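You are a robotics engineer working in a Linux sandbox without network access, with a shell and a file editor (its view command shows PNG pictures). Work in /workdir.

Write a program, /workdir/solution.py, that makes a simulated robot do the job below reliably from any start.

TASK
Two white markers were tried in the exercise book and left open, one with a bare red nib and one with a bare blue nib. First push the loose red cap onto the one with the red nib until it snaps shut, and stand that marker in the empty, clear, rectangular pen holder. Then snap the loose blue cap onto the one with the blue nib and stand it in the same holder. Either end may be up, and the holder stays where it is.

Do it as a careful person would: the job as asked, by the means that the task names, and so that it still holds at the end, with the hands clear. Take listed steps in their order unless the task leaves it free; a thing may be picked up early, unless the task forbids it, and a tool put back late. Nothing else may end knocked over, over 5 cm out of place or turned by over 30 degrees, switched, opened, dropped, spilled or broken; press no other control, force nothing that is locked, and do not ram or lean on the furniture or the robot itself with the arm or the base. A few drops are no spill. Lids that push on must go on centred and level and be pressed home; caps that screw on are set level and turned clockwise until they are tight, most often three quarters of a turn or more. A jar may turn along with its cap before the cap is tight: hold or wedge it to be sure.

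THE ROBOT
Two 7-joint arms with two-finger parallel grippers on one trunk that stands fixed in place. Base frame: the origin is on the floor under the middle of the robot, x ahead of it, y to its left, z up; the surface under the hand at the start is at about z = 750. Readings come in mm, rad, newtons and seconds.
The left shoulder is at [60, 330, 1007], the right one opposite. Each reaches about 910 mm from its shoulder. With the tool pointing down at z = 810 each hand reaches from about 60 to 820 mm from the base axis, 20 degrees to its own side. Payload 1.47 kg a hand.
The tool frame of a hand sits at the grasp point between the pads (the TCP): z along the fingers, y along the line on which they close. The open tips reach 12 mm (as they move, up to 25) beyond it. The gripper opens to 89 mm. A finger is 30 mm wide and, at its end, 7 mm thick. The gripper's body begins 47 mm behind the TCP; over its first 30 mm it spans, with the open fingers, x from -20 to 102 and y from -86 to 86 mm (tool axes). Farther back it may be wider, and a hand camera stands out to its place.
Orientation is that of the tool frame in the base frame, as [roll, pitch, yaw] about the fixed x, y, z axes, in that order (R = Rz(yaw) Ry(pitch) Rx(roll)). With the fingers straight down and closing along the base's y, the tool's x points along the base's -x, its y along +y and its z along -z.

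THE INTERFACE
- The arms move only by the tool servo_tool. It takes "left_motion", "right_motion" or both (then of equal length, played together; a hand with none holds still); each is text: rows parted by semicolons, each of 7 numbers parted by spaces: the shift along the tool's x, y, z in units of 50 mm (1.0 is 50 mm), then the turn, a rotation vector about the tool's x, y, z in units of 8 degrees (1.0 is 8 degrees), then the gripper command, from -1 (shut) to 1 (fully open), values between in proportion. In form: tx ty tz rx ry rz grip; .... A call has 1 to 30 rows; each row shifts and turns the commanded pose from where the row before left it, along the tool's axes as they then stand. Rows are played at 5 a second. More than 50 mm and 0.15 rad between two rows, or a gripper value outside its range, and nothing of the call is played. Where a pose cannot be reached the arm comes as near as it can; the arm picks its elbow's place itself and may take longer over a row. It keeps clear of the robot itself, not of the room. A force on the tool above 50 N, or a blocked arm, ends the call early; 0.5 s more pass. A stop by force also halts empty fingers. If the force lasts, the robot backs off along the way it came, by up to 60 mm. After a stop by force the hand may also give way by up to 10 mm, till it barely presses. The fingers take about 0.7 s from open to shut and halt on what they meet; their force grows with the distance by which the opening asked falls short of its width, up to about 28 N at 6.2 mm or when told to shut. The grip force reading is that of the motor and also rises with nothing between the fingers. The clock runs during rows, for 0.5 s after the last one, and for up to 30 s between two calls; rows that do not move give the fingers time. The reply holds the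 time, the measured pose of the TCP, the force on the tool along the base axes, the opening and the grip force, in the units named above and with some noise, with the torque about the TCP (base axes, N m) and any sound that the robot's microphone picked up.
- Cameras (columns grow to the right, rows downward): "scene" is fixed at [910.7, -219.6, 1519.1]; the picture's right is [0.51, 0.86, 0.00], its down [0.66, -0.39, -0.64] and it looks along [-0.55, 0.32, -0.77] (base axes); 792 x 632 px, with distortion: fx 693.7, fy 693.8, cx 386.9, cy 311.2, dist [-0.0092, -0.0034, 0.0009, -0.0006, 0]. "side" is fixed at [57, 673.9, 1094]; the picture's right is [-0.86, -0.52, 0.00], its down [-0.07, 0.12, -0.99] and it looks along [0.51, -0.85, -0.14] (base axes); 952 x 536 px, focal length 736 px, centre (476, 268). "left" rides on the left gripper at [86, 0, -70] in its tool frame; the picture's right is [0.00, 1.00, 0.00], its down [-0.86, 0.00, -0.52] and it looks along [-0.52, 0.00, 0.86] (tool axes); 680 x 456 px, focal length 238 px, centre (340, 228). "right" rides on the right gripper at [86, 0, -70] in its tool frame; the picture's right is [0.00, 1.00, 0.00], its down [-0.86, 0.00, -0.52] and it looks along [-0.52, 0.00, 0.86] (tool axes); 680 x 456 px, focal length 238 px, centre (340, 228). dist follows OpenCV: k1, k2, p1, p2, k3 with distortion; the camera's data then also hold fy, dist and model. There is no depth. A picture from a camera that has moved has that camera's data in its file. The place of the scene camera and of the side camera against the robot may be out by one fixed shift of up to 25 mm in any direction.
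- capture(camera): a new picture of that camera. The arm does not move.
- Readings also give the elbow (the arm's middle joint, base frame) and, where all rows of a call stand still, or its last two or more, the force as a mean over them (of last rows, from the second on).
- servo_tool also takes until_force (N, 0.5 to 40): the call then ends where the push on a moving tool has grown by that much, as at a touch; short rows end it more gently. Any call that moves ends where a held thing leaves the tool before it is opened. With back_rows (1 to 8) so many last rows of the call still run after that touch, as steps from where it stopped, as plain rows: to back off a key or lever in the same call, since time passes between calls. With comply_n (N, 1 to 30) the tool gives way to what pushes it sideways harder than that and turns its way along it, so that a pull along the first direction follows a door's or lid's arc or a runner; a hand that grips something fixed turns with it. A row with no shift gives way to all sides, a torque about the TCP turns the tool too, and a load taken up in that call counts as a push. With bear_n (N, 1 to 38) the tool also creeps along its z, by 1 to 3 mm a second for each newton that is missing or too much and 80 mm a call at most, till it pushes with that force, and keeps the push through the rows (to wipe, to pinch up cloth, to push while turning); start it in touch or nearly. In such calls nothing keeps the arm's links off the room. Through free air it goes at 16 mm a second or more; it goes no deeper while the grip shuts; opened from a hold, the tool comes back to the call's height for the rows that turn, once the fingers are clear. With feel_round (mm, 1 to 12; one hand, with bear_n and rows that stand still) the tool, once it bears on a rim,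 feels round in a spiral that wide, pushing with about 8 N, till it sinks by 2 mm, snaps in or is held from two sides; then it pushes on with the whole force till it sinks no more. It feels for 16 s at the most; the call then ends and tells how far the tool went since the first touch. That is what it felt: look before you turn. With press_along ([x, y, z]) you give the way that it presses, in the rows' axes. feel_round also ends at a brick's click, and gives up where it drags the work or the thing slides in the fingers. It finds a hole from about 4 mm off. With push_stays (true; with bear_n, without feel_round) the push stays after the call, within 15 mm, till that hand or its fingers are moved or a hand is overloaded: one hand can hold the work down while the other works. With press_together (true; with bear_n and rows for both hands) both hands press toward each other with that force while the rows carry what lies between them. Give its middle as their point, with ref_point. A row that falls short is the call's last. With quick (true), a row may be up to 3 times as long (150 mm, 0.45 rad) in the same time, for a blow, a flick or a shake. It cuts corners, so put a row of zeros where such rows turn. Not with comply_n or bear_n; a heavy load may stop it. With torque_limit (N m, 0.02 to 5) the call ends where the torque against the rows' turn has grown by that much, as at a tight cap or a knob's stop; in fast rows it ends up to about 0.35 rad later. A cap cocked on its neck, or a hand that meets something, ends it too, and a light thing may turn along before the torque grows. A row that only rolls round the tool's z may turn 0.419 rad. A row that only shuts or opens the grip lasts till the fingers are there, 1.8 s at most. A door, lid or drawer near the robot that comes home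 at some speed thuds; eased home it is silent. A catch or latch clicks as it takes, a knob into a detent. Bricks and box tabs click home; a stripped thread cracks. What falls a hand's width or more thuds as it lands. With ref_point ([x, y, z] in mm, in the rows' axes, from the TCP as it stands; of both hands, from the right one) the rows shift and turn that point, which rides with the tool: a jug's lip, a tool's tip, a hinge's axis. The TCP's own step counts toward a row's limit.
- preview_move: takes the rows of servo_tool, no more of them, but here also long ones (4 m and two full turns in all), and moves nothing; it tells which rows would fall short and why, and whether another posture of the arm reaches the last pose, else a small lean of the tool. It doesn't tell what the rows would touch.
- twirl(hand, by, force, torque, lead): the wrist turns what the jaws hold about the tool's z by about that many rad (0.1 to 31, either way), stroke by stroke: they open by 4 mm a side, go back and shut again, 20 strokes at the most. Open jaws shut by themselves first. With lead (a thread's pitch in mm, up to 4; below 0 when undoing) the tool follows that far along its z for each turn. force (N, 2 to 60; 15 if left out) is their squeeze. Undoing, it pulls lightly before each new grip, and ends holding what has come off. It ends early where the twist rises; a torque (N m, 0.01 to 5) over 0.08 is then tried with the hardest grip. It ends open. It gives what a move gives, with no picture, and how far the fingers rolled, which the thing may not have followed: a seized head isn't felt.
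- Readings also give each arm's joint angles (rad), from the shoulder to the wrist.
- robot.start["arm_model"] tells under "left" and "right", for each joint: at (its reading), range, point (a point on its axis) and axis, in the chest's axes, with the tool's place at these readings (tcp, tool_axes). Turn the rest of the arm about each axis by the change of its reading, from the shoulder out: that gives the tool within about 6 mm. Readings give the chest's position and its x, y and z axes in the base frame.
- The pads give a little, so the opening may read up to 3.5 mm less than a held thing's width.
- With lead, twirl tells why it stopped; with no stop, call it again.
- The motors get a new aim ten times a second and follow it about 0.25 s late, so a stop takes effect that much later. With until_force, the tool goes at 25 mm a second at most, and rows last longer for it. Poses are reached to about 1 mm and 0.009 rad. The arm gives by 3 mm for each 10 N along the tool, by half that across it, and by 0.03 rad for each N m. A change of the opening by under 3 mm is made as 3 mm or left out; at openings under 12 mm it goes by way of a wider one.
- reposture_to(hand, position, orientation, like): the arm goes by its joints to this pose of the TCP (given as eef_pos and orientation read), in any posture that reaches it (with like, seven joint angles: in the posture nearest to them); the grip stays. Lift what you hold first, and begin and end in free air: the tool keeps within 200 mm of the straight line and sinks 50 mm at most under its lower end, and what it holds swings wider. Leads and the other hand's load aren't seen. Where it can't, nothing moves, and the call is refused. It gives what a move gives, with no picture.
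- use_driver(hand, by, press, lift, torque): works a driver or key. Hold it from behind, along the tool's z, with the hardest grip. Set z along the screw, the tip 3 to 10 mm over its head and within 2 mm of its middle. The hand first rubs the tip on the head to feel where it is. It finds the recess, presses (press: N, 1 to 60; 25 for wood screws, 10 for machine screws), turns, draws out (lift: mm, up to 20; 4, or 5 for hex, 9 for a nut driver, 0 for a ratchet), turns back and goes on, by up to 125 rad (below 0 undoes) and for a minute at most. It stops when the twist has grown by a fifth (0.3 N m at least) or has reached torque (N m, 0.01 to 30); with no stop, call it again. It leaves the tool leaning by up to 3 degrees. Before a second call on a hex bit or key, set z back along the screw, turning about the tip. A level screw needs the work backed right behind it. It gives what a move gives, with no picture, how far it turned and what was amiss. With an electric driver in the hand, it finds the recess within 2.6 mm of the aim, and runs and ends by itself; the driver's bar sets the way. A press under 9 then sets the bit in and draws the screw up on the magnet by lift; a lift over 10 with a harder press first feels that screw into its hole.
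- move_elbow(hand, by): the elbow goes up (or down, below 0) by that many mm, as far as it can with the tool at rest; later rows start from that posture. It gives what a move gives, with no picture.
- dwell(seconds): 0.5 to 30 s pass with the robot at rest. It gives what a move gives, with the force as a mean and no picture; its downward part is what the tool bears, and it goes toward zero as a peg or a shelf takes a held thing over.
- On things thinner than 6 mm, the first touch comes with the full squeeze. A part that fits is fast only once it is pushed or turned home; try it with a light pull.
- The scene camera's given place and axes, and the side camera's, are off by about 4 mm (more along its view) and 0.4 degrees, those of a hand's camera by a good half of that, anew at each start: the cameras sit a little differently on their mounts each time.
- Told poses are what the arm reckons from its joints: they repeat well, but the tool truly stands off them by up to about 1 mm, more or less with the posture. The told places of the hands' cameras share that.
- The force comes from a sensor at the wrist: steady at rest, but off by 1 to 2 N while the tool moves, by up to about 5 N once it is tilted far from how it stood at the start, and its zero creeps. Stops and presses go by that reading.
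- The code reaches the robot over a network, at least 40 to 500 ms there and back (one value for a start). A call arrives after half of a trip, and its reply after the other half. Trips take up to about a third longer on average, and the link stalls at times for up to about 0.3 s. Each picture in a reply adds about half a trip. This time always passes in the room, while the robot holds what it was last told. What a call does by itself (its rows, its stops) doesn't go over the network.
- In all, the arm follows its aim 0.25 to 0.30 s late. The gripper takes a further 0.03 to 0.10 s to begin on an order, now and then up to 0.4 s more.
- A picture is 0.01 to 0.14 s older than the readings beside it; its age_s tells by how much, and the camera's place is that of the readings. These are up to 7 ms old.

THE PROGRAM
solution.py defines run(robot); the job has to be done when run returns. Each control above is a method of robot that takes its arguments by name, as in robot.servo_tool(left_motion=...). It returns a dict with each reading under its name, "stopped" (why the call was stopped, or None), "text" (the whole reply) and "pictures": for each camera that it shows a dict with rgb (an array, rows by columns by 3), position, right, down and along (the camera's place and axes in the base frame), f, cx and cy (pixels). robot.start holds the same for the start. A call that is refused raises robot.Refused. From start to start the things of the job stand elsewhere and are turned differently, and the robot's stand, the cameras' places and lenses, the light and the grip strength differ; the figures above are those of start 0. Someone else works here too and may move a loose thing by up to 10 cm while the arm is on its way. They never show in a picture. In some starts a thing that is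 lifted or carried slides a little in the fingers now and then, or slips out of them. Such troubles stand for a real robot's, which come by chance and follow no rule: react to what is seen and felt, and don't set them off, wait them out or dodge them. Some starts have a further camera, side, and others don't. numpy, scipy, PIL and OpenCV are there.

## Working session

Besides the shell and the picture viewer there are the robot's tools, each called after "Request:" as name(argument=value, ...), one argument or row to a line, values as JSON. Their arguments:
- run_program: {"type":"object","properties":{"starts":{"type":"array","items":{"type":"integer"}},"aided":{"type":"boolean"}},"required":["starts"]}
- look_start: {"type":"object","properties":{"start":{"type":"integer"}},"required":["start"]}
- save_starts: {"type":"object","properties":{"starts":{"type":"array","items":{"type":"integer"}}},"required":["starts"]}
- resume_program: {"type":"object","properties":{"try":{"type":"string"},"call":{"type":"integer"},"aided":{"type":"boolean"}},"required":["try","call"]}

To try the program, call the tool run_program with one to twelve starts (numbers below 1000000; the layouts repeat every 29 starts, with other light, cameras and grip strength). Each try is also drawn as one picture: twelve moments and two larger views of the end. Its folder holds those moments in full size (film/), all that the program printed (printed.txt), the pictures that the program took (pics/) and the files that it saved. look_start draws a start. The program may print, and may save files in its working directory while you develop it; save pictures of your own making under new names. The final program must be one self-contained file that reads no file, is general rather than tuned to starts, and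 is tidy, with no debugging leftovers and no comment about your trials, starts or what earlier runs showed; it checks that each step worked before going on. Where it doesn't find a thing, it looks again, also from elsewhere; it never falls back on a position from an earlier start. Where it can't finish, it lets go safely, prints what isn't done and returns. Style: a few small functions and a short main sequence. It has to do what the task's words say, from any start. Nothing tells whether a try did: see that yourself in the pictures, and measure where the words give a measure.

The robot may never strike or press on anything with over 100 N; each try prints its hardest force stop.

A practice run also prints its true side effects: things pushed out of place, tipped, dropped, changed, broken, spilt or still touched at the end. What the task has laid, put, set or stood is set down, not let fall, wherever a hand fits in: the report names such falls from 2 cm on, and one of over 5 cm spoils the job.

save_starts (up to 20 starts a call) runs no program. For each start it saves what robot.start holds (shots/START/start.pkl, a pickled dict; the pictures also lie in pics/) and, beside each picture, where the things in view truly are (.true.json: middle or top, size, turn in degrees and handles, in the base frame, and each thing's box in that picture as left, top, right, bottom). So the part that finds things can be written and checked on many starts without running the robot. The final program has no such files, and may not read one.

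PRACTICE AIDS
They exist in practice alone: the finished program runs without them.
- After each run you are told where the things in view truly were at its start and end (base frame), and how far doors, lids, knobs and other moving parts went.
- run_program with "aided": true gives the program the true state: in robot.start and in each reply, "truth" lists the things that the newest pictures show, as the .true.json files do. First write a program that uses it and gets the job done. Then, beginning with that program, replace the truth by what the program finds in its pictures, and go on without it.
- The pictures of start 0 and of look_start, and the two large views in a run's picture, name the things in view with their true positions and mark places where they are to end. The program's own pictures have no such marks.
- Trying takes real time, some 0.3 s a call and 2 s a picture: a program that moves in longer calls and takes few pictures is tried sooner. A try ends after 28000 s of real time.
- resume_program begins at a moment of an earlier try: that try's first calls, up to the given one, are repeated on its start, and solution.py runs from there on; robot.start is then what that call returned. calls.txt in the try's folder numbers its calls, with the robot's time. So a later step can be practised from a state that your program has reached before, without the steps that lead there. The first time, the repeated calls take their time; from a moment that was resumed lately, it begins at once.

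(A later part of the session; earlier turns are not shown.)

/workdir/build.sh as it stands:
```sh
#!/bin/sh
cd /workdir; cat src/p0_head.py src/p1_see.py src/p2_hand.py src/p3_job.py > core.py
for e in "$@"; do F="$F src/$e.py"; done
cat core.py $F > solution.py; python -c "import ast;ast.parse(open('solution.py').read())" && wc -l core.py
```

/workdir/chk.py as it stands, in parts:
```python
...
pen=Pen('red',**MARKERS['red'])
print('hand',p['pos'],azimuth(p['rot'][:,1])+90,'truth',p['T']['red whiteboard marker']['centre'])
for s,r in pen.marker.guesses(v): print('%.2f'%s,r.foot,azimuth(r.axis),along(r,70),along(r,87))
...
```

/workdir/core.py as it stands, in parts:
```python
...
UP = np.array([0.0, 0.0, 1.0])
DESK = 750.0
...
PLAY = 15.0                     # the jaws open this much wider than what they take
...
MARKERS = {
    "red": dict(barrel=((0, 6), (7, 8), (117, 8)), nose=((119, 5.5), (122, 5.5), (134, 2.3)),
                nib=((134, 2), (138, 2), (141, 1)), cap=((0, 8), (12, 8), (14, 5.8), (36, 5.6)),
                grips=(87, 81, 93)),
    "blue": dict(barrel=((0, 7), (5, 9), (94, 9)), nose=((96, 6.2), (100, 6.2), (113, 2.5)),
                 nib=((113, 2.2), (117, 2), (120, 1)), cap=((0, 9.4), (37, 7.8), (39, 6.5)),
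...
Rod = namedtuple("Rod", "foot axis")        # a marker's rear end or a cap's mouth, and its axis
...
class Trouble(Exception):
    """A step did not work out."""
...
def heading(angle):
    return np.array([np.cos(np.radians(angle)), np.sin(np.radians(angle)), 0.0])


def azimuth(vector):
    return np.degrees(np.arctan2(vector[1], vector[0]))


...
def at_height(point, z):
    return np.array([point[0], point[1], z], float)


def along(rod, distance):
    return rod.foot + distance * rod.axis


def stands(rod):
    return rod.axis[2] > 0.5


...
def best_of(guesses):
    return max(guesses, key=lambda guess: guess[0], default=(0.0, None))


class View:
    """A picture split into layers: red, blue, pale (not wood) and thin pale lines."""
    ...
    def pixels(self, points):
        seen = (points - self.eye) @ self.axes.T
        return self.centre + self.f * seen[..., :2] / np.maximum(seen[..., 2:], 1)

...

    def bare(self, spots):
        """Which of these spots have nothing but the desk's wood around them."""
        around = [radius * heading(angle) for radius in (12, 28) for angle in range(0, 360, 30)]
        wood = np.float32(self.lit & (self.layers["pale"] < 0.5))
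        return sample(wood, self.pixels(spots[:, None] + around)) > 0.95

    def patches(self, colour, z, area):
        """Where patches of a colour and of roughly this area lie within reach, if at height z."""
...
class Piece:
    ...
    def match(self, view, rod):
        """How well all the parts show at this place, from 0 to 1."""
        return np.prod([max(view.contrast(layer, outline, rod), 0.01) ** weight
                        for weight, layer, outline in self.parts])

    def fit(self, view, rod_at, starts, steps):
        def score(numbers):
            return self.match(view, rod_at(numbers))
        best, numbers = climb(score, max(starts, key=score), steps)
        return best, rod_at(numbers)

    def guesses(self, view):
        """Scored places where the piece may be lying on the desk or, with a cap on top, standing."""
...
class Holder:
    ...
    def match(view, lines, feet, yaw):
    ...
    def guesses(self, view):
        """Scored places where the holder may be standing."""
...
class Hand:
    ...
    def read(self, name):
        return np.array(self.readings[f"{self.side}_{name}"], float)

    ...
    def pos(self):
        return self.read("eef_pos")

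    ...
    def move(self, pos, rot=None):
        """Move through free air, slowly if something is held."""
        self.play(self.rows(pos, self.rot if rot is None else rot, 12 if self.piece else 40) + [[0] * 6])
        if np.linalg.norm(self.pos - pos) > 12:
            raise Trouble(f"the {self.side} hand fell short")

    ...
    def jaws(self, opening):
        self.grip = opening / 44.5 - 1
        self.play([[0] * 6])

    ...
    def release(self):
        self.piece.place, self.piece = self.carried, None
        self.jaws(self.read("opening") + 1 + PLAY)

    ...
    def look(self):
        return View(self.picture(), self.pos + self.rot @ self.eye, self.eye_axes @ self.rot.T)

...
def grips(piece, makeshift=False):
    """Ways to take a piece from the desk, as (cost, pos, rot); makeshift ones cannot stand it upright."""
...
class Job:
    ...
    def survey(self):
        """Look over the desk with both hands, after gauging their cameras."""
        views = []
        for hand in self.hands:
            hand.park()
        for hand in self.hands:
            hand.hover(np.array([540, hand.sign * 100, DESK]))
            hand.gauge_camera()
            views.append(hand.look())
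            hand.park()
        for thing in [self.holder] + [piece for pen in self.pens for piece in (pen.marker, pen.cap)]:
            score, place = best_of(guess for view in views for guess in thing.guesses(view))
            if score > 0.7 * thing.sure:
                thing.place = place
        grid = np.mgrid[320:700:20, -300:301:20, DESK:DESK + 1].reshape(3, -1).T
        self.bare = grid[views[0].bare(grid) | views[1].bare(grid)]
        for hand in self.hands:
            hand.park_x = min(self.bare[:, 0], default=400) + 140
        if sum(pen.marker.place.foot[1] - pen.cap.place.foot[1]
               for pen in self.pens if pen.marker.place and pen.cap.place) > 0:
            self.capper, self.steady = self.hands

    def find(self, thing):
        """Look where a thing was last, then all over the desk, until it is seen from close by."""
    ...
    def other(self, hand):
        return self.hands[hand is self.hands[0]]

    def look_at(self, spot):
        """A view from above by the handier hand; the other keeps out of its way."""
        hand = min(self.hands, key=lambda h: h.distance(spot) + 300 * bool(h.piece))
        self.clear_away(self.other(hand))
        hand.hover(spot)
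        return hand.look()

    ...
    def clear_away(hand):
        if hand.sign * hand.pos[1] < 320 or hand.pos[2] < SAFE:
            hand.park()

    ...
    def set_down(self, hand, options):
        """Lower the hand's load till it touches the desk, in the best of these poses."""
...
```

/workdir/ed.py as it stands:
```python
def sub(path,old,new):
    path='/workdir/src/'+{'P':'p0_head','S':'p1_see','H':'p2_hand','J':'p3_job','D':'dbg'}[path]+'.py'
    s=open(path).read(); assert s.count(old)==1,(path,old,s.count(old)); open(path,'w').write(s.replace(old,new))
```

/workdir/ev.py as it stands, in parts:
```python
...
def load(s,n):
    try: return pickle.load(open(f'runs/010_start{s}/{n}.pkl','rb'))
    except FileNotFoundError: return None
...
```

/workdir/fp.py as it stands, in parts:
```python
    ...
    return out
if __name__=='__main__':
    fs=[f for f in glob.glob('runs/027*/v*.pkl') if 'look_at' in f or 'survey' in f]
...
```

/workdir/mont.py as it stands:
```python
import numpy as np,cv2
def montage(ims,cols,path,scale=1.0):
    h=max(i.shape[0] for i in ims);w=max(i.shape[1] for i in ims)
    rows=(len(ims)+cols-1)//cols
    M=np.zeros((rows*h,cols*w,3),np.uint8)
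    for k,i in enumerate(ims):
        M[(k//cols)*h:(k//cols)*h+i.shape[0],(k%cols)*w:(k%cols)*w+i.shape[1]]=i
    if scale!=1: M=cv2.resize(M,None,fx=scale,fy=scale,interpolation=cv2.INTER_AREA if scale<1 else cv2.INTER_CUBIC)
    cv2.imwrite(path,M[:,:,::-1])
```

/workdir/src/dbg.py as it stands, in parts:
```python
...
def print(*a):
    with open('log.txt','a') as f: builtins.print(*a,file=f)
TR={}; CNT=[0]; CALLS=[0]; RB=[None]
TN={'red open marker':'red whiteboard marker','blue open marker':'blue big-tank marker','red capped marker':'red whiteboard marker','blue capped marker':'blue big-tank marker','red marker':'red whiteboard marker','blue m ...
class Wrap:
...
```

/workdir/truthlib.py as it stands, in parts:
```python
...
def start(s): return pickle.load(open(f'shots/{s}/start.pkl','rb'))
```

View /tmp/m.png

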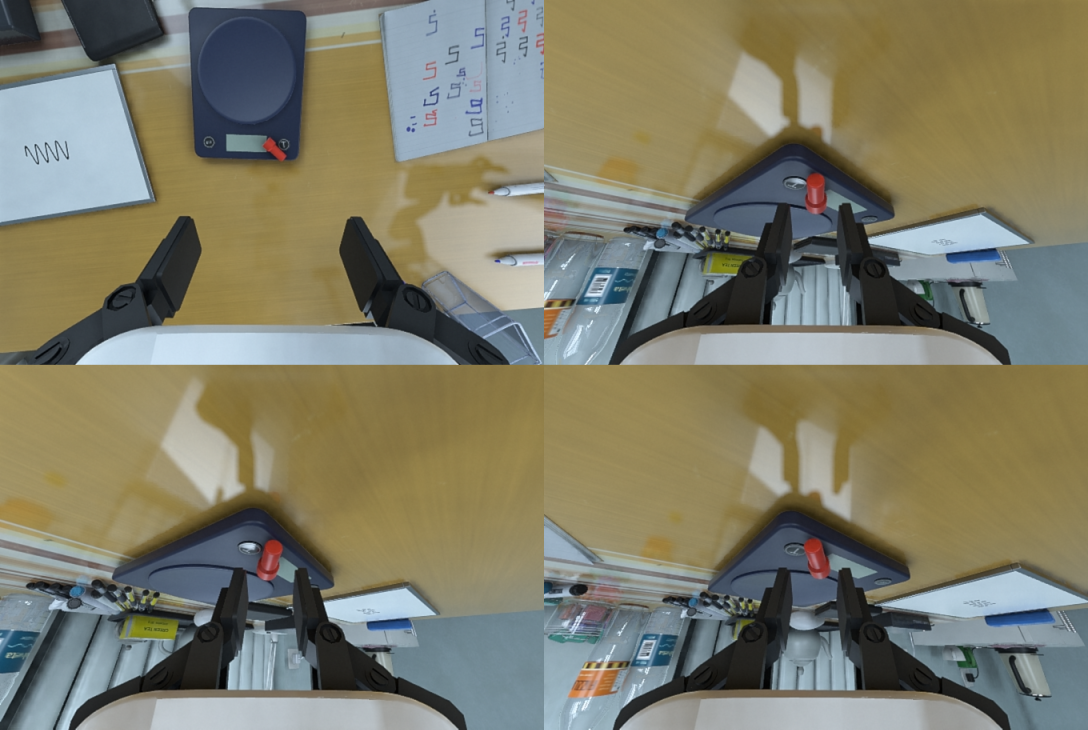

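```bash
cd /workdir && cat > e3.py <<'E'
from ed import sub
sub('S','''        self.place = None

    def span''','''        self.place = self.seen_from = None

    def span''')
sub('S','''

class Pen:''','''
    def sighting(self, view, level):
        """The scored place in a closer view, if the piece rests on something this high."""
        def near(p):
            axis = Rotation.from_euler("z", p[2], degrees=True).apply(self.place.axis)
            return Rod(mark + (p[0], p[1], 0) - self.mark * axis, axis)

        ray = self.seen_from - along(self.place, self.mark)
        mark = along(self.place, self.mark) + level * ray / ray[2]
        score, rod = self.fit(view, near, product((-6, 0, 6), (-6, 0, 6), [0]), (2, 2, 2))
        return score - np.linalg.norm(along(rod, self.mark) - mark) / 50 - level / 200, rod


class Pen:''')
E
python e3.py; ./build.sh >/dev/null; cat > lev.py <<'E'
import sys,pickle,glob,numpy as np,time,json,cv2
from multiprocessing import Pool
from core import *
np.set_printoptions(precision=1,suppress=True)
TN={'red':'red whiteboard marker','blue':'blue big-tank marker'}
def one(f):
    d=f.rsplit('/',1)[0]; fs=sorted(glob.glob(d+'/v*.pkl')); p=pickle.load(open(f,'rb')); v=View(p['pic'],p['eye'],p['axes'])
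    T=p['T']; tcp=p['pos']+18*p['rot'][:,2]; best=None
    for c in ('red','blue'):
        pen=Pen(c,**MARKERS[c]); m,k=T.get(TN[c]),T.get(TN[c]+' cap')
        if not m or not k: continue
        capped=np.linalg.norm(np.subtract(m['centre'],k['centre']))<66 and abs(m['tilt']-k['tilt'])<3
        for piece,t in ([(pen.whole,m)] if capped else [(pen.marker,m),(pen.cap,k)]):
            dd=np.linalg.norm((t['centre']-tcp)[:2])
            if best is None or dd<best[0]: best=dd,piece,t
    _,piece,t=best
    for g in fs[:fs.index(f)][::-1]:
        if 'look_at' not in g: continue
        q=pickle.load(open(g,'rb'))
        if np.linalg.norm((q['eye']-t['centre'])[:2])>110: continue
        w=View(q['pic'],q['eye'],q['axes']); s,r=best_of(piece.guesses(w))
        if s>piece.sure and np.linalg.norm((along(r,piece.length/2)-t['centre'])[:2])<12: piece.place,piece.seen_from=r,q['eye']; break
    else: return None
    t0=time.time(); L=[piece.sighting(v,l) for l in range(0,30,3)]; s,r=best_of(L)
    return f[5:-9],piece.name,stands(r),s,r.foot[2]-piece.place.foot[2],np.linalg.norm((along(r,piece.length/2)-t['centre'])[:2]),L[0][0]-max(x[0] for x in L[1:]),time.time()-t0
if __name__=='__main__':
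    fs=sorted(f for r in ('025','026','027','029','030','031','032') for f in glob.glob('runs/%s_*/v*_take.pkl'%r))
    R=[r for r in Pool(6).map(one,fs) if r]; pickle.dump(R,open('/tmp/lev.pkl','wb')); print(len(fs),len(R))
    for key in sorted({(r[1],r[2]) for r in R}):
        S=[r for r in R if (r[1],r[2])==key]; a=np.array([r[3:] for r in S])
        print(key,len(S),'score min %.2f med %.2f'%(a[:,0].min(),np.median(a[:,0])),'levels',sorted(a[a[:,1]>0,1].round().tolist()),'err max %.1f med %.1f'%(a[:,2].max(),np.median(a[:,2])),'t %.1f'%a[:,4].mean())
    for r in R:
        if r[4]>0.1 or r[3]<0.45: print(r[0],r[1],r[2],'%.2f lev %.0f err %.1f margin %.2f'%r[3:7])
E
OMP_NUM_THREADS=1 python lev.py | head -50
```

```text
208 191
('blue cap', np.False_) 8 score min 0.80 med 0.88 levels [] err max 2.7 med 1.8 t 0.6
('blue cap', np.True_) 42 score min 0.69 med 0.90 levels [] err max 2.7 med 1.4 t 0.4
('blue capped marker', np.True_) 2 score min 0.58 med 0.65 levels [24.0] err max 2.5 med 2.1 t 0.5
('blue open marker', np.False_) 42 score min 0.07 med 0.59 levels [3.0, 3.0, 3.0, 3.0, 3.0, 3.0, 24.0] err max 12.3 med 1.0 t 1.1
('red cap', np.False_) 8 score min 0.53 med 0.82 levels [] err max 4.6 med 1.5 t 0.5
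('red cap', np.True_) 44 score min -0.16 med 0.85 levels [] err max 7.9 med 1.7 t 0.4
('red capped marker', np.False_) 1 score min 0.56 med 0.56 levels [] err max 6.0 med 6.0 t 0.6
('red capped marker', np.True_) 3 score min 0.67 med 0.69 levels [] err max 1.9 med 1.1 t 0.6
('red open marker', np.False_) 41 score min 0.37 med 0.69 levels [3.0, 3.0, 3.0] err max 3.3 med 1.1 t 1.2
025_start0/v34_l blue open marker False 0.63 lev 3 err 1.4 margin -0.00
025_start0/v37_r red open marker False 0.37 lev 0 err 3.3 margin 0.12
025_start7/v325_r blue open marker False 0.07 lev 24 err 12.3 margin -0.23
026_start3/v05_l red cap True -0.16 lev 0 err 7.9 margin 0.01
027_start16/v18_r blue open marker False 0.59 lev 3 err 0.6 margin -0.01
029_start19/v25_r blue open marker False 0.55 lev 3 err 2.1 margin -0.00
029_start19/v34_l blue capped marker True 0.58 lev 24 err 2.5 margin -0.03
030_start59/v06_r red open marker False 0.68 lev 3 err 1.9 margin -0.00
030_start61/v07_l red cap True -0.16 lev 0 err 7.7 margin 0.01
030_start61/v18_r blue open marker False 0.59 lev 3 err 1.2 margin -0.01
031_start81/v26_r blue open marker False 0.51 lev 3 err 0.9 margin -0.01
031_start84/v06_r red open marker False 0.64 lev 3 err 1.5 margin -0.01
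031_start84/v22_r blue open marker False 0.56 lev 3 err 1.1 margin -0.01
032_start83/v17_r red open marker False 0.76 lev 3 err 1.4 margin -0.00
```

```bash
cd /workdir && cat > e4.py <<'E'
from ed import sub
sub('S','''/ 50 - level / 200, rod''','''/ 50 - 0.1 * (level > 0), rod''')
sub('J','''                score, place = best_of(thing.guesses(self.look_at(spot)))
''','''                view = self.look_at(spot)
                score, place = best_of(thing.guesses(view))
''')
sub('J','''                    thing.place = place
                    return place''','''                    thing.place, thing.seen_from = place, view.eye
                    return place''')
sub('J','''        sightings = [guess for guess in piece.guesses(hand.look()) if guess[0] > piece.sure]
        _, seen = best_of((score, seen) for score, seen in sightings or [(0, rod)]
                          if seen.axis @ rod.axis > 0.98 and np.linalg.norm(seen.foot - rod.foot) < 12)
        if not seen:
            raise Trouble(f"the {piece.name} is no longer where it was")
        shift = along(seen, piece.grips[0]) - along(rod, piece.grips[0])
''','''        seen = piece.last_look(hand.look())
        shift = along(seen, piece.grips[0]) - along(rod, piece.grips[0])
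        shift += 3 * UP * (shift[2] > 1)    # the fingertips keep off whatever it lies on
''')
sub('S','''

class Pen:''','''
    def last_look(self, view):
        """The piece's place as corrected by a close view; unchanged if it is hidden from there."""
        score, rod = best_of(self.sighting(view, level) for level in (0, *range(6, 30, 2)))
        if score > 0.7 * self.sure:
            return rod
        if best_of(self.guesses(view))[0] > self.sure:
            raise Trouble(f"the {self.name} is no longer where it was")
        return self.place


class Pen:''')
sub('J','''        self.set_down(hand, options)
        hand.release()

    def empty''','''        self.set_down(hand, options)
        self.find(hand.release())

    def empty''')
sub('H','''        self.piece.place, self.piece = self.carried, None
        self.jaws(self.read("opening") + 1 + PLAY)
''','''        """Open the jaws a little; gives the piece that they held."""
        piece, self.piece = self.piece, None
        piece.place = self.carried
        self.jaws(self.read("opening") + 1 + PLAY)
        return piece
''')
sub('J','''            self.capper.release()
            if not stands(self.find(pen.cap)):''','''            if not stands(self.find(self.capper.release())):''')
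sub('J','''        if hand.sign * (pos[1] - self.other(hand).pos[1]) < 160:
            self.clear_away(self.other(hand))
''','''        other = self.other(hand)
        crowding = 160 - other.sign * (other.pos[1] - pos[1])
        if crowding > 0:
            other.move(other.pos + crowding * other.sign * heading(90))
''')
E
python e4.py; ./build.sh; cat > lev2.py <<'E'
import json,cv2,glob,numpy as np
from core import *
np.set_printoptions(precision=1,suppress=True)
def load(n):
    j=json.load(open(n[:-4]+'.json')); j['rgb']=cv2.imread(n)[...,::-1]
    return View(j,np.array(j['position']),np.array([j[k] for k in('right','down','along')]))
cap=Pen('red',**MARKERS['red']).cap
for n in sorted(glob.glob('runs/033_start101/pics/*_left.png'))[15:40]:
    v=load(n)
    if v.eye[2]>950:
        s,r=best_of(cap.guesses(v))
        if s>cap.sure: cap.place,cap.seen_from=r,v.eye
    elif cap.place is not None:
        try: r=cap.last_look(v); print(n[-12:],along(r,18),'%.0f'%azimuth(r.axis),'%.2f'%best_of(cap.sighting(v,l) for l in range(0,30,2))[0],'from',along(cap.place,18))
        except Trouble as t: print(n[-12:],t)
E
python lev2.py; sed -i 's/for l in range(0,30,3)/for l in (0,*range(6,30,2))/' lev.py; OMP_NUM_THREADS=1 python lev.py | tail -16
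```

```text
933 core.py
270_left.png [461.  267.1 758. ] -153 0.69 from [458.7 269.4 758. ]
310_left.png [767.4 250.9 758. ] -141 0.61 from [764.4 250.9 758. ]
339_left.png [762.3 250.2 758. ] -140 0.69 from [764.6 250.7 758. ]
370_left.png [765.2 246.4 758. ] -149 0.55 from [764.7 251.4 758. ]
399_left.png [767.8 250.9 758. ] -145 0.60 from [764.8 250.9 758. ]
427_left.png [763.2 250.6 758. ] -145 0.68 from [764.9 251.6 758. ]
455_left.png [762.7 251.2 758. ] -142 0.68 from [764.7 251.2 758. ]
487_left.png [763.6 246.7 758. ] -155 0.62 from [765.1 250.9 758. ]
515_left.png [767.4 251.  758. ] -145 0.62 from [765.4 251.  758. ]
543_left.png [761.2 247.3 758. ] -143 0.61 from [765.2 251.3 758. ]
208 191
('blue cap', np.False_) 8 score min 0.80 med 0.88 levels [] err max 2.7 med 1.8 t 0.9
('blue cap', np.True_) 42 score min 0.69 med 0.90 levels [] err max 2.7 med 1.4 t 0.5
('blue capped marker', np.True_) 2 score min 0.61 med 0.67 levels [28.0] err max 2.1 med 2.0 t 0.8
('blue open marker', np.False_) 42 score min 0.09 med 0.59 levels [24.0] err max 12.3 med 1.0 t 1.4
('red cap', np.False_) 8 score min 0.53 med 0.82 levels [] err max 4.6 med 1.5 t 0.7
('red cap', np.True_) 44 score min -0.16 med 0.85 levels [] err max 7.9 med 1.7 t 0.5
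('red capped marker', np.False_) 1 score min 0.56 med 0.56 levels [] err max 6.0 med 6.0 t 1.4
('red capped marker', np.True_) 3 score min 0.67 med 0.69 levels [] err max 1.9 med 1.1 t 0.5
('red open marker', np.False_) 41 score min 0.37 med 0.69 levels [] err max 3.3 med 1.0 t 1.6
025_start0/v37_r red open marker False 0.37 lev 0 err 3.3 margin 0.45
025_start7/v325_r blue open marker False 0.09 lev 24 err 12.3 margin -0.25
026_start3/v05_l red cap True -0.16 lev 0 err 7.9 margin 0.10
029_start19/v34_l blue capped marker True 0.61 lev 28 err 2.1 margin -0.06
030_start61/v07_l red cap True -0.16 lev 0 err 7.7 margin 0.10
```

```bash
cd /workdir && cat > lev3.py <<'E'
import json,cv2,glob,numpy as np
from core import *
np.set_printoptions(precision=1,suppress=True)
def load(n):
    j=json.load(open(n[:-4]+'.json')); j['rgb']=cv2.imread(n)[...,::-1].copy()
    return View(j,np.array(j['position']),np.array([j[k] for k in('right','down','along')])),j['rgb']
cap=Pen('red',**MARKERS['red']).cap
v,_=load('runs/033_start101/pics/295_left.png'); s,r=best_of(cap.guesses(v)); cap.place,cap.seen_from=r,v.eye; print(s,r,v.eye)
for n in ('310','339','370'):
    v,im=load('runs/033_start101/pics/%s_left.png'%n); print(n,v.eye)
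    for l in range(0,30,3):
        s,r=cap.sighting(v,l); print('  ',l,'%.2f'%s,'%.2f'%cap.match(v,r),along(r,18),'%.0f'%azimuth(r.axis))
E
python lev3.py; grep -n "def sighting" -A24 src/p1_see.py
```

```text
0.8642842 Rod(foot=array([778. , 262.7, 758. ]), axis=array([-0.8, -0.7,  0. ])) [ 773.3  252.8 1054.2]
310 [672.2 170.  832.4]
   0 0.61 0.67 [767.4 250.9 758. ] -141
   3 0.44 0.71 [759.  244.9 761. ] -143
   6 0.35 0.69 [756.1 242.7 764. ] -143
   9 0.28 0.60 [756.7 243.  767. ] -143
   12 0.47 0.70 [771.2 253.  770. ] -139
   15 0.55 0.72 [768.3 250.5 773. ] -140
   18 0.52 0.74 [762.4 245.5 776. ] -140
   21 0.40 0.70 [759.  243.1 779. ] -140
   24 0.26 0.66 [755.1 239.8 782. ] -140
   27 0.11 0.57 [753.2 237.8 785. ] -140
339 [685.2 156.6 831.4]
   0 0.69 0.74 [762.4 249.9 758. ] -139
   3 0.45 0.72 [758.5 244.9 761. ] -132
   6 0.43 0.70 [758.6 244.7 764. ] -142
   9 0.31 0.68 [755.7 241.5 767. ] -141
   12 0.46 0.69 [770.5 253.5 770. ] -139
   15 0.55 0.71 [765.6 248.  773. ] -139
   18 0.53 0.76 [763.4 245.  776. ] -138
   21 0.38 0.73 [759.  240.1 779. ] -139
   24 0.19 0.45 [763.4 243.3 782. ] -136
   27 0.06 0.34 [764.2 242.6 785. ] -139
370 [661.4 184.3 832.2]
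   0 0.54 0.63 [765.9 246.4 758. ] -148
   3 0.45 0.71 [759.5 244.7 761. ] -155
   6 0.36 0.63 [759.6 244.  764. ] -150
   9 0.36 0.64 [773.7 252.7 767. ] -139
   12 0.48 0.71 [771.  251.2 770. ] -140
   15 0.59 0.74 [766.6 249.  773. ] -140
   18 0.50 0.74 [760.9 245.5 776. ] -141
   21 0.38 0.70 [756.8 243.6 779. ] -141
   24 0.23 0.66 [752.1 240.8 782. ] -142
   27 0.07 0.53 [751.2 239.8 785. ] -144
146:    def sighting(self, view, level):
147-        """The scored place in a closer view, if the piece rests on something this high."""
148-        def near(p):
149-            axis = Rotation.from_euler("z", p[2], degrees=True).apply(self.place.axis)
150-            return Rod(mark + (p[0], p[1], 0) - self.mark * axis, axis)
151-
152-        ray = self.seen_from - along(self.place, self.mark)
153-        mark = along(self.place, self.mark) + level * ray / ray[2]
154-        score, rod = self.fit(view, near, product((-6, 0, 6), (-6, 0, 6), [0]), (2, 2, 2))
155-        return score - np.linalg.norm(along(rod, self.mark) - mark) / 50 - 0.1 * (level > 0), rod
156-
157-    def last_look(self, view):
158-        """The piece's place as corrected by a close view; unchanged if it is hidden from there."""
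159-        score, rod = best_of(self.sighting(view, level) for level in (0, *range(6, 30, 2)))
160-        if score > 0.7 * self.sure:
161-            return rod
162-        if best_of(self.guesses(view))[0] > self.sure:
163-            raise Trouble(f"the {self.name} is no longer where it was")
164-        return self.place
165-
166-
167-class Pen:
168-    """The marker and the cap of one colour, apart and together."""
169-
170-    def __init__(self, colour, barrel, nose, nib, cap, grips):
```

```bash
cd /workdir && python - <<'E'
import re
s=open('src/p1_see.py').read()
a=s.index('    def sighting(self, view, level):'); b=s.index('class Pen:')
s=s[:a]+'''    def lifted(self, view):
        """Scored places above the desk where a second view's ray to the coloured part meets the first one."""
        mark = along(self.place, self.mark)
        ray = self.seen_in.eye - mark
        for shift in np.outer(range(30), ray / ray[2]):
            for point in view.patches(self.colour, mark[2] + shift[2], self.area):
                gap = np.linalg.norm(point - mark - shift)
                if gap < 6:
                    yield -gap, Rod(self.place.foot + shift, self.place.axis)

    def last_look(self, view):
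        """The piece's place as corrected by a close view; unchanged if it is hidden from there."""
        rod = self.place
        if self.seen_in.wood(at_height(along(rod, self.length / 2), DESK)[None])[0] < 0.3:
            _, seen = best_of(self.lifted(view))
        else:
            sightings = [guess for guess in self.guesses(view) if guess[0] > self.sure]
            _, seen = best_of((score, seen) for score, seen in sightings or [(0, rod)]
                              if seen.axis @ rod.axis > 0.98 and np.linalg.norm(seen.foot - rod.foot) < 12)
        if not seen:
            raise Trouble(f"the {self.name} is no longer where it was")
        return seen


'''+s[b:]
s=s.replace('self.place = self.seen_from = None','self.place = self.seen_in = None')
s=s.replace('''    def bare(self, spots):
        """Which of these spots have nothing but the desk's wood around them."""''','''    def wood(self, spots):
        """How much of what lies around each of these spots is the desk's bare wood."""''')
s=s.replace('self.pixels(spots[:, None] + around)) > 0.95','self.pixels(spots[:, None] + around))')
open('src/p1_see.py','w').write(s)
from ed import sub
sub('J','thing.place, thing.seen_from = place, view.eye','thing.place, thing.seen_in = place, view')
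sub('J','grid[views[0].bare(grid) | views[1].bare(grid)]','grid[np.maximum(*(view.wood(grid) for view in views)) > 0.95]')
E
./build.sh; cat > lev2.py <<'E'
import json,cv2,glob,pickle,numpy as np
from core import *
np.set_printoptions(precision=1,suppress=True)
def load(n):
    j=json.load(open(n[:-4]+'.json')); j['rgb']=cv2.imread(n)[...,::-1]
    return View(j,np.array(j['position']),np.array([j[k] for k in('right','down','along')]))
cap=Pen('red',**MARKERS['red']).cap
for n in sorted(glob.glob('runs/033_start101/pics/*_left.png'))[15:40]:
    v=load(n)
    if v.eye[2]>950:
        s,r=best_of(cap.guesses(v))
        if s>cap.sure: cap.place,cap.seen_in=r,v
    elif cap.place is not None:
        w=cap.seen_in.wood(at_height(along(cap.place,18),DESK)[None])[0]
        try: r=cap.last_look(v); print(n[-12:],'wood %.2f'%w,along(r,18))
        except Trouble as t: print(n[-12:],t)
# wood fraction round pieces that do lie on the desk
W={}
for f in sorted(glob.glob('runs/03[012]_*/v*_look_at.pkl')+glob.glob('runs/02[5679]_*/v*_look_at.pkl'))[::2]:
    p=pickle.load(open(f,'rb')); v=None
    for n,t in p['T'].items():
        if 'marker' in n and t['centre'][2]<771 and np.linalg.norm((p['eye']-t['centre'])[:2])<70:
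            v=v or View(p['pic'],p['eye'],p['axes']); W.setdefault(n,[]).append(v.wood(at_height(t['centre'],DESK)[None])[0])
for n,w in W.items(): print(n,len(w),np.sort(w)[:6].round(2).tolist(),'median %.2f'%np.median(w))
E
python lev2.py; grep -n capture runs/033_start101/calls.txt | sed -n '26,35p' | tr '\n' ';'
```

```text
936 core.py
270_left.png wood 0.87 [460.1 266.8 758. ]
310_left.png wood 0.17 [764.8 251.  773. ]
339_left.png wood 0.16 [764.6 250.6 774. ]
370_left.png wood 0.17 [764.7 251.3 773. ]
399_left.png wood 0.17 [764.9 250.8 773. ]
427_left.png wood 0.16 [765.  251.5 773. ]
455_left.png wood 0.17 [764.8 251.1 773. ]
487_left.png wood 0.15 [765.2 250.8 773. ]
515_left.png wood 0.17 [765.4 250.8 774. ]
543_left.png wood 0.15 [765.2 251.1 773. ]
blue big-tank marker 62 [0.46000000834465027, 0.46000000834465027, 0.4699999988079071, 0.47999998927116394, 0.49000000953674316, 0.49000000953674316] median 0.51
red whiteboard marker 42 [0.5400000214576721, 0.5400000214576721, 0.550000011920929, 0.550000011920929, 0.550000011920929, 0.550000011920929] median 0.57
blue big-tank marker cap 39 [0.5, 0.5099999904632568, 0.5199999809265137, 0.5299999713897705, 0.5400000214576721, 0.5400000214576721] median 0.60
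red whiteboard marker cap 27 [0.5299999713897705, 0.7900000214576721, 0.800000011920929, 0.8299999833106995, 0.8299999833106995, 0.8799999952316284] median 1.00
207:207 360.4 s capture;211:211 366.6 s capture;215:215 370.4 s capture;232:232 409.6 s capture;245:245 433.4 s capture;251:251 443.6 s capture;255:255 447.6 s capture;261:261 456.3 s capture;269:269 472.0 s capture;276:276 482.9 s capture;
```

```bash
cd /workdir && python - <<'E'
import pickle,glob
f=sorted(glob.glob('shots/*/start.pkl'))[0]; s=pickle.load(open(f,'rb'))
am={k:{'point':[list(map(float,s['arm_model'][k]['point'][0]))]} for k in('left','right')}
open('src/x_resume.py','w').write('''

# ---- experiment: begin from a resumed moment
_run3=run
class Again:
    def __init__(s,r):
        s.r=r; s.Refused=r.Refused
        r.servo_tool(left_motion='0 0 0 0 0 0 1',right_motion='0 0 0 0 0 0 1')
        a=r.capture(camera='left'); b=r.capture(camera='right')
        s.start={**b,'pictures':{**a['pictures'],**b['pictures']},'arm_model':%r,'chest position':%r}
    def __getattr__(s,k): return getattr(s.r,k)
def run(robot): _run3(Again(robot))
'''%(am,list(map(float,s['chest position']))))
E
./build.sh dbg x_resume
```

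```text
936 core.py
```

Request:
resume_program(
  try="033_start101",
  call=255,
  aided=true,
)

```text
start 101: the program ran to its end; ended at 449 s after 3 calls; force stops 0; side effects: none; picture: runs/034_start101/film.png
truly, at the start (base frame, mm): red whiteboard marker middle [620.0, -241.0, 758.0], turned 117.0 degrees; pen holder middle [472.0, -34.0, 801.0], turned 29.0 degrees; blue big-tank marker middle [533.0, -170.0, 759.0], turned 86.0 degrees; blue big-tank marker cap middle [530.0, 69.0, 769.0], turned -90.0 degrees; red whiteboard marker cap middle [650.0, 100.0, 768.0], turned -90.0 degrees
truly, at the end (base frame, mm): red whiteboard marker middle [661.0, -157.0, 758.0], turned 90.0 degrees; pen holder middle [472.0, -34.0, 801.0], turned 29.0 degrees; blue big-tank marker middle [533.0, -170.0, 759.0], turned 86.0 degrees; red whiteboard marker cap middle [766.0, 249.0, 773.0], turned -49.0 degrees; scale tare key middle [773.0, 235.0, 766.0], slid to -0.0 (shut 0.0, open 2.0); scale power key middle [788.0, 346.0, 766.0], slid to -0.0 (shut 0.0, open 2.0); desk scale middle [856.0, 279.0, 759.0], turned -98.0 degrees; blue big-tank marker cap middle [530.0, 69.0, 769.0], turned -90.0 degrees; exercise book's left page middle [839.0, -1.0, 754.0], its own corners [[727.0, 54.0, 753.0], [744.0, -83.0, 752.0], [952.0, -56.0, 752.0], [935.0, 80.0, 756.0]], 100% lying open; exercise book cover middle [840.0, -3.0, 752.0], turned to 0.0 degrees (shut 180.0, open 0.0); charging pad middle [750.0, -585.0, 754.0], turned -90.0 degrees; black gel pen cap middle [1023.0, 192.0, 756.0], turned -61.0 degrees; wallet middle [975.0, 450.0, 759.0], turned -78.0 degrees; exercise book's right page middle [857.0, -140.0, 754.0],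 its own corners [[744.0, -85.0, 752.0], [761.0, -221.0, 754.0], [970.0, -195.0, 753.0], [952.0, -58.0, 752.0]], 100% lying open; exercise book middle [857.0, -141.0, 752.0], turned -83.0 degrees; small whiteboard middle [800.0, 610.0, 753.0], turned -87.0 degrees
truly, parts that move: right desk drawer slides from 0 (shut) to 320 (open) mm: 0 at the start, 0 to 0 on the way, 0 at the end; scale power key slides from 0 (shut) to 2 (open) mm: -0 at the start, -0 to -0 on the way, -0 at the end; scale tare key slides from 0 (shut) to 2 (open) mm: -0 at the start, -0 to -0 on the way, -0 at the end; left desk drawer slides from 0 (shut) to 320 (open) mm: 0 at the start, 0 to 0 on the way, 0 at the end; exercise book cover turns from 180 (shut) to 0 (open) degrees: 0 at the start, 0 to 0 on the way, 0 at the end
```

```bash
cd /workdir && tail -8 runs/034_start101/log.txt | cut -c1-200
```

```text
    return self.read("eef_pos")
           ~~~~~~~~~^^^^^^^^^^^
  File "solution.py", line 331, in read
    return np.array(self.readings[f"{self.side}_{name}"], float)
                    ~~~~~~~~~~~~~^^^^^^^^^^^^^^^^^^^^^^^
KeyError: 'right_eef_pos'

END t 0 calls 0
```

```bash
cd /workdir && sed -i "s/        r.servo_tool(left_motion/        m=r.servo_tool(left_motion/; s/s.start={\*\*b,/s.start={**m,/" src/x_resume.py && ./build.sh dbg x_resume
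```

```text
936 core.py
```

Request:
resume_program(
  try="033_start101",
  call=255,
  aided=true,
)

```text
start 101: the program ran to its end; ended at 1114 s after 375 calls; force stops 0; side effects: none; picture: runs/035_start101/film.png
truly, at the start (base frame, mm): red whiteboard marker middle [620.0, -241.0, 758.0], turned 117.0 degrees; pen holder middle [472.0, -34.0, 801.0], turned 29.0 degrees; blue big-tank marker middle [533.0, -170.0, 759.0], turned 86.0 degrees; blue big-tank marker cap middle [530.0, 69.0, 769.0], turned -90.0 degrees; red whiteboard marker cap middle [650.0, 100.0, 768.0], turned -90.0 degrees
truly, at the end (base frame, mm): red whiteboard marker middle [502.0, -31.0, 824.0], turned -100.0 degrees; pen holder middle [472.0, -34.0, 801.0], turned 29.0 degrees; blue big-tank marker middle [454.0, -43.0, 813.0], turned -104.0 degrees; scale power key middle [788.0, 346.0, 766.0], slid to -0.0 (shut 0.0, open 2.0); scale tare key middle [773.0, 235.0, 766.0], slid to -0.0 (shut 0.0, open 2.0); red whiteboard marker cap middle [514.0, -37.0, 886.0], turned 135.0 degrees; desk scale middle [856.0, 279.0, 759.0], turned -98.0 degrees; blue big-tank marker cap middle [453.0, -43.0, 866.0], turned -164.0 degrees; charging pad middle [750.0, -585.0, 754.0], turned -90.0 degrees; exercise book's right page middle [857.0, -140.0, 754.0], its own corners [[744.0, -85.0, 752.0], [761.0, -221.0, 754.0], [970.0, -195.0, 753.0], [952.0, -58.0, 752.0]], 100% lying open; exercise book middle [857.0, -141.0, 752.0], turned -83.0 degrees; small whiteboard middle [800.0, 610.0, 753.0], turned -87.0 degrees; game controller middle [962.0, -337.0, 768.0], turned -90.0 degrees; wallet middle [975.0, 450.0, 759.0], turned -78.0 degrees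; charging pad lead middle [850.0, -629.0, 752.0]
truly, parts that move: scale tare key slides from 0 (shut) to 2 (open) mm: -0 at the start, -0 to -0 on the way, -0 at the end; scale power key slides from 0 (shut) to 2 (open) mm: -0 at the start, -0 to -0 on the way, -0 at the end; exercise book cover turns from 180 (shut) to 0 (open) degrees: 0 at the start, 0 to 0 on the way, 0 at the end; controller back button slides from 0 (shut) to 2 (open) mm: -0 at the start, -0 to -0 on the way, -0 at the end; thumb stick turns from 0 (shut) to 20 (open) degrees: 0 at the start, 0 to 0 on the way, 0 at the end
```

```bash
cd /workdir && grep -vE '^      v|^  (refit|press)|pen holder|snap None' runs/035_start101/log.txt | cut -c1-135 | head -44
```

```text
  found red cap [779.  259.5 758. ] err [ -1.   -0.8 -15. ] tilt 90/94 yaw -141/-49.0
  found red open marker [ 662.7 -226.1  758. ] err [1.3 1.4 0. ] tilt 90/90 yaw 90/90.0
  chose left [754.9 240.  780.7] [ 39.   0. 150.] room 134
  grab left red cap 13.6 err [-0.4 -0.5 -1. ] tilt 90/94 yaw -141/-49.0 t 517.2 call 45
  chose left [615.1 164.5 783.9] [ 101.3    0.  -120. ] room 80
  feel left True left [-0.3  1.  17. ] foot [619.5 141.1 750.9] F [-0.3  0.3  0.2] el 1199 J1 -0.32 J2 0.70 J7 -2.43
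  found red cap [618.1 143.7 750. ] err [ 0.1 -0.3  0. ] tilt 0/0 yaw 0/6.0
  chose right [ 662.3 -139.1  776.5] [-89.8   0.  180. ] room 68
  grab right red open marker 15.6 err [ 0.1 -0.3  0. ] tilt 90/90 yaw 90/118.0 t 567.5 call 70
  chose left [618.1 143.7 789. ] [-180.    0.  180.] room 68
  grab left red cap 15.2 err [ 1.1 -1.3  0. ] tilt 0/0 yaw 0/6.0 t 591.2 call 82
    ! 594.3 thud stopped in row 13 (left hand): the held thing left [618.8, 145.4, 930.2]
the red cap slipped out of the left hand
  found red cap [618.6 147.  758. ] err [ 0.6 -0.4  1. ] tilt 90/94 yaw 77/-11.0
  chose right [ 620.  -140.   776.2] [-90.    0.1 179.8] room 39
  feel right True left [ 0.2 -0.2 23.4] foot [ 620.1 -226.8  764.2] F [0.1 0.5 0.7] el 1212 J1 0.33 J2 0.64 J7 -1.23
  found red open marker [ 621.4 -224.8  758. ] err [1.1 1.7 0. ] tilt 90/90 yaw 90/8.0
  laid down
  chose left [625.5 177.3 780.7] [-103.    0.  150.] room 100
  grab left red cap 14.0 err [0.5 1.6 1. ] tilt 90/94 yaw 77/-13.0 t 658.9 call 118
  chose left [620.3 163.  782.6] [  89.3    0.  -120. ] room 81
  feel left True left [ 0.2 -0.8 18.6] foot [620.4 139.1 752.7] F [ 0.  -0.2  0.1] el 1168 J1 -0.43 J2 0.84 J7 -2.31
  found red cap [621.2 140.3 750. ] err [0.2 0.3 0. ] tilt 0/0 yaw 0/164.0
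  chose right [ 621.  -140.3  778.3] [ -89.8    0.  -172. ] room 41
  grab right red open marker 15.6 err [-0.2  0.4  0. ] tilt 90/90 yaw 90/-17.0 t 712.6 call 144
  chose left [621.2 140.3 789. ] [ 165.    0. -180.] room 61
  grab left red cap 14.8 err [2.  0.9 0. ] tilt 0/0 yaw 0/164.0 t 737.1 call 157
  chose right [602.9  71.7 838.4] [-70.8   0.  -90. ] room 42
  feel right True left [ 0.6 -0.3 18.8] foot [600.6  79.7 752.8] F [0.7 0.1 0.7] el 1066 J1 0.10 J2 1.20 J7 -2.31
  feel left True left [-0.3  1.   8.5] foot [595.7  94.5 868.4] F [-1.  -0.5  2. ] el 1264 J1 0.02 J2 0.36 J7 0.28
  feel left True left [0.6 0.2 8.5] foot  F [-0.3 -0.1  0.7] el 1262 J1 0.02 J2 0.38 J7 0.25
  grab left red capped marker 14.4 err [0.3 0.4 0.8] tilt 7/7 yaw 110/-68.0 t 814.0 call 204
  chose left [ 487.2  -22.4 1073.7] [ 140.5    0.  -165.3] room 63
  feel left True left [-0.3  0.4 13.8] foot [488.2 -23.9 751.8] F [-0.2 -0.4  0.1] el 1286 J1 0.19 J2 0.19 J7 0.11
  feel left False left [-0.4  0.1  0.4] foot [487.8 -24.1 754.1] F [-0.1 -0.5 -0.7] el 1261 J1 0.23 J2 0.38 J7 0.10
  in holder True [[502.0, -31.0, 824.0], 13] t 887.7
  found blue cap [530.1  70.  750. ] err [0.1 1.  0.5] tilt 0/0 yaw 0/-90.0
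  found blue open marker [ 531.9 -228.8  759. ] err [1.2 1.1 0. ] tilt 90/90 yaw 88/86.0
  chose right [ 534.5 -162.9  776.5] [-92.3   0.  180. ] room 14
  grab right blue open marker 17.6 err [1.3 0.  0. ] tilt 90/90 yaw 88/-173.0 t 930.9 call 271
  chose left [530.1  70.  789. ] [-150.    0.  180.] room 22
  grab left blue cap 18.4 err [-0.1  0.8  0.5] tilt 0/0 yaw 0/-90.0 t 955.2 call 283
  chose right [602.6  82.8 818.8] [-81.5   0.  -90. ] room 41
  feel right True left [ 1.2  0.  17.5] foot [601.3 100.  751.5] F [0.6 0.5 0.5] el 1094 J1 0.15 J2 1.10 J7 -2.48
```

```bash
cd /workdir && python - <<'E'
import cv2,glob,numpy as np
from mont import montage
fs=sorted(glob.glob('runs/033_start106/pics/*.png'))[4:]
n=[int(f.split('/')[-1][:3]) for f in fs]
pairs=[(fs[i],fs[i+1]) for i in range(len(fs)-1) if n[i+1]==n[i]+1 and 'left' in fs[i] and 'right' in fs[i+1]]
print([p[0][-12:] for p in pairs])
ims=[]
for p in pairs[1:4]: ims+= [cv2.imread(p[0])[60:360,190:490,::-1]]
for p in pairs[1:4]: ims+= [cv2.imread(p[1])[0:300,190:490,::-1]]
montage(ims,3,'/tmp/m.png',1.1)
E
```

```text
['087_left.png', '150_left.png', '181_left.png', '208_left.png', '289_left.png', '334_left.png']
```

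View /tmp/m.png

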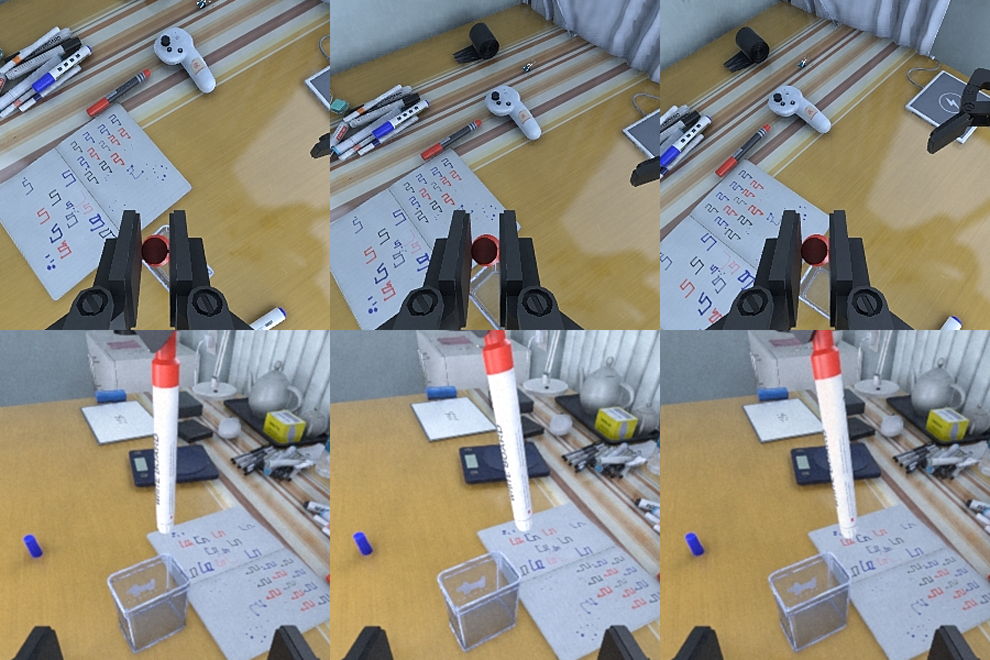

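```bash
cd /workdir && grep -hE "refit (red|blue) capped|refit capped" runs/02[5-9]*/log.txt runs/03*/log.txt -H | sed 's/runs.//; s/.log.txt://; s/refit //; s/capped//; s/marker//' | awk '{for(i=1;i<=NF;i++) if($i=="score") print $(i+1), $0}' | sort -n | cut -d' ' -f2- | tr -s ' ' | cut -c1-120 | head -16; grep -n "def refit" -A28 src/p2_hand.py | head -5; ./build.sh dbg
```

```text
027_start19 red v11 score 0.43 [-2.1 1.5 -0.2] err [-0.9 0.6 -0.5] tilt 0/0 yaw -20/-91.0
026_start3 red v20 score 0.44 [-3. 3. 0.] err [-0.2 0.2 -3.3] tilt 0/0 yaw 99/-84.0
029_start19 red v17 score 0.48 [-0.2 0. -0.8] err [-0.5 0.1 -0.5] tilt 2/0 yaw -34/-123.0
031_start81 red v14 score 0.48 [-1.1 2.2 0. ] err [ 0.9 -0.3 -1.2] tilt 0/0 yaw 120/-85.0
027_start16 red v10 score 0.49 [-3. 2.4 0.6] err [ 1.3 0.7 -2. ] tilt 1/2 yaw 150/-93.0
031_start82 red v14 score 0.49 [-1.5 3. 0.2] err [ 1.1 -0.8 -2.6] tilt 0/1 yaw 116/-91.0
032_start82 red v10 score 0.49 [-1.5 3.4 0. ] err [ 1.2 -0.3 -2.3] tilt 0/0 yaw 116/-90.0
029_start9 red v16 score 0.51 [-3. 0.8 0.2] err [ 0.6 0.3 -2.6] tilt 0/0 yaw 160/-120.0
030_start61 red v10 score 0.51 [-0.4 1.9 -0.2] err [ 0.1 -1.5 -1.9] tilt 0/1 yaw -15/-84.0
032_start6 red v19 score 0.53 [-0.8 3.8 0. ] err [ 0.3 -0.8 -2.4] tilt 0/1 yaw -133/-98.0
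027_start15 red v10 score 0.54 [ 0.6 3.4 -0.2] err [-0.1 -1.2 -2.3] tilt 0/0 yaw -47/-95.0
032_start70 red v10 score 0.54 [-1.5 3.9 0. ] err [-0.5 -0.8 -3. ] tilt 0/1 yaw 92/-83.0
027_start5 red v10 score 0.55 [0. 2.1 0. ] err [ 1.3 -0.5 1.2] tilt 0/0 yaw -22/-89.0
028_start6 red v16 score 0.55 [0. 2.6 0. ] err [ 0.3 -0.1 -2.7] tilt 0/1 yaw 82/-75.0
030_start70 red v25 score 0.55 [-2.8 4.3 0. ] err [-0. 0.2 -3.3] tilt 0/0 yaw 180/-83.0
030_start79 red v10 score 0.55 [-0.4 2.6 0. ] err [ 1. -0.1 -1.3] tilt 0/1 yaw 108/-94.0
222:    def refit(self, views):
223-        """Correct how the load sits in the jaws from both cameras' views; gives the change."""
224-        before, pos, rot, piece = self.carried, self.pos, self.rot, self.piece
225-        for view in views:
226-            near = np.copysign([piece.radius - 1, piece.radius + 8], (view.eye - pos) @ rot[:, 1])
936 core.py
```

Request:
run_program(
  starts=[106],
  aided=true,
)

```text
start 106: the program ran to its end; ended at 734 s after 346 calls; force stops 0; side effects: none; picture: runs/036_start106/film.png
truly, at the start (base frame, mm): red whiteboard marker middle [620.0, -191.0, 758.0], turned 117.0 degrees; pen holder middle [682.0, -80.0, 801.0], turned 11.0 degrees; blue big-tank marker middle [533.0, -120.0, 759.0], turned 86.0 degrees; blue big-tank marker cap middle [530.0, 119.0, 769.0], turned -90.0 degrees; red whiteboard marker cap middle [650.0, 150.0, 768.0], turned -90.0 degrees
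truly, at the end (base frame, mm): red whiteboard marker middle [709.0, -85.0, 824.0], turned -93.0 degrees; pen holder middle [680.0, -80.0, 801.0], turned 12.0 degrees; blue big-tank marker middle [657.0, -78.0, 813.0], turned -102.0 degrees; scale tare key middle [773.0, 285.0, 766.0], slid to -0.0 (shut 0.0, open 2.0); red whiteboard marker cap middle [719.0, -95.0, 886.0], turned 21.0 degrees; scale power key middle [788.0, 396.0, 766.0], slid to -0.0 (shut 0.0, open 2.0); blue big-tank marker cap middle [645.0, -69.0, 864.0], turned -137.0 degrees; desk scale middle [856.0, 329.0, 759.0], turned -98.0 degrees; charging pad middle [750.0, -535.0, 754.0], turned -90.0 degrees; exercise book's right page middle [857.0, -90.0, 754.0], its own corners [[744.0, -35.0, 752.0], [761.0, -171.0, 754.0], [970.0, -145.0, 753.0], [952.0, -8.0, 752.0]], 100% lying open; exercise book middle [857.0, -91.0, 752.0], turned -83.0 degrees; charging pad lead middle [850.0, -579.0, 752.0]; exercise book's left page middle [839.0, 49.0, 754.0], its own corners [[727.0, 104.0, 753.0], [744.0, -33.0, 752.0], [952.0, -6.0, 752.0], [935.0, 130.0, 756.0]], 100% lying open; game controller middle [962.0, -287.0, 768.0], turned -90.0 degrees; exercise book cover middle [840.0, 47.0, 752.0], turned to 0.0 degrees (shut 180.0, open 0.0); small whiteboard middle [800.0, 660.0, 753.0], turned -87.0 degrees
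truly, parts that move: right desk drawer slides from 0 (shut) to 320 (open) mm: 0 at the start, 0 to 0 on the way, 0 at the end; scale tare key slides from 0 (shut) to 2 (open) mm: -0 at the start, -0 to -0 on the way, -0 at the end; scale power key slides from 0 (shut) to 2 (open) mm: -0 at the start, -0 to -0 on the way, -0 at the end; left desk drawer slides from 0 (shut) to 320 (open) mm: 0 at the start, 0 to 0 on the way, 0 at the end; exercise book cover turns from 180 (shut) to 0 (open) degrees: 0 at the start, 0 to 0 on the way, 0 at the end; thumb stick turns from 0 (shut) to 20 (open) degrees: 0 at the start, 0 to 0 on the way, 0 at the end; controller back button slides from 0 (shut) to 2 (open) mm: -0 at the start, -0 to -0 on the way, -0 at the end; controller pairing button slides from 0 (shut) to 2 (open) mm: -0 at the start, -0 to -0 on the way, -0 at the end
```

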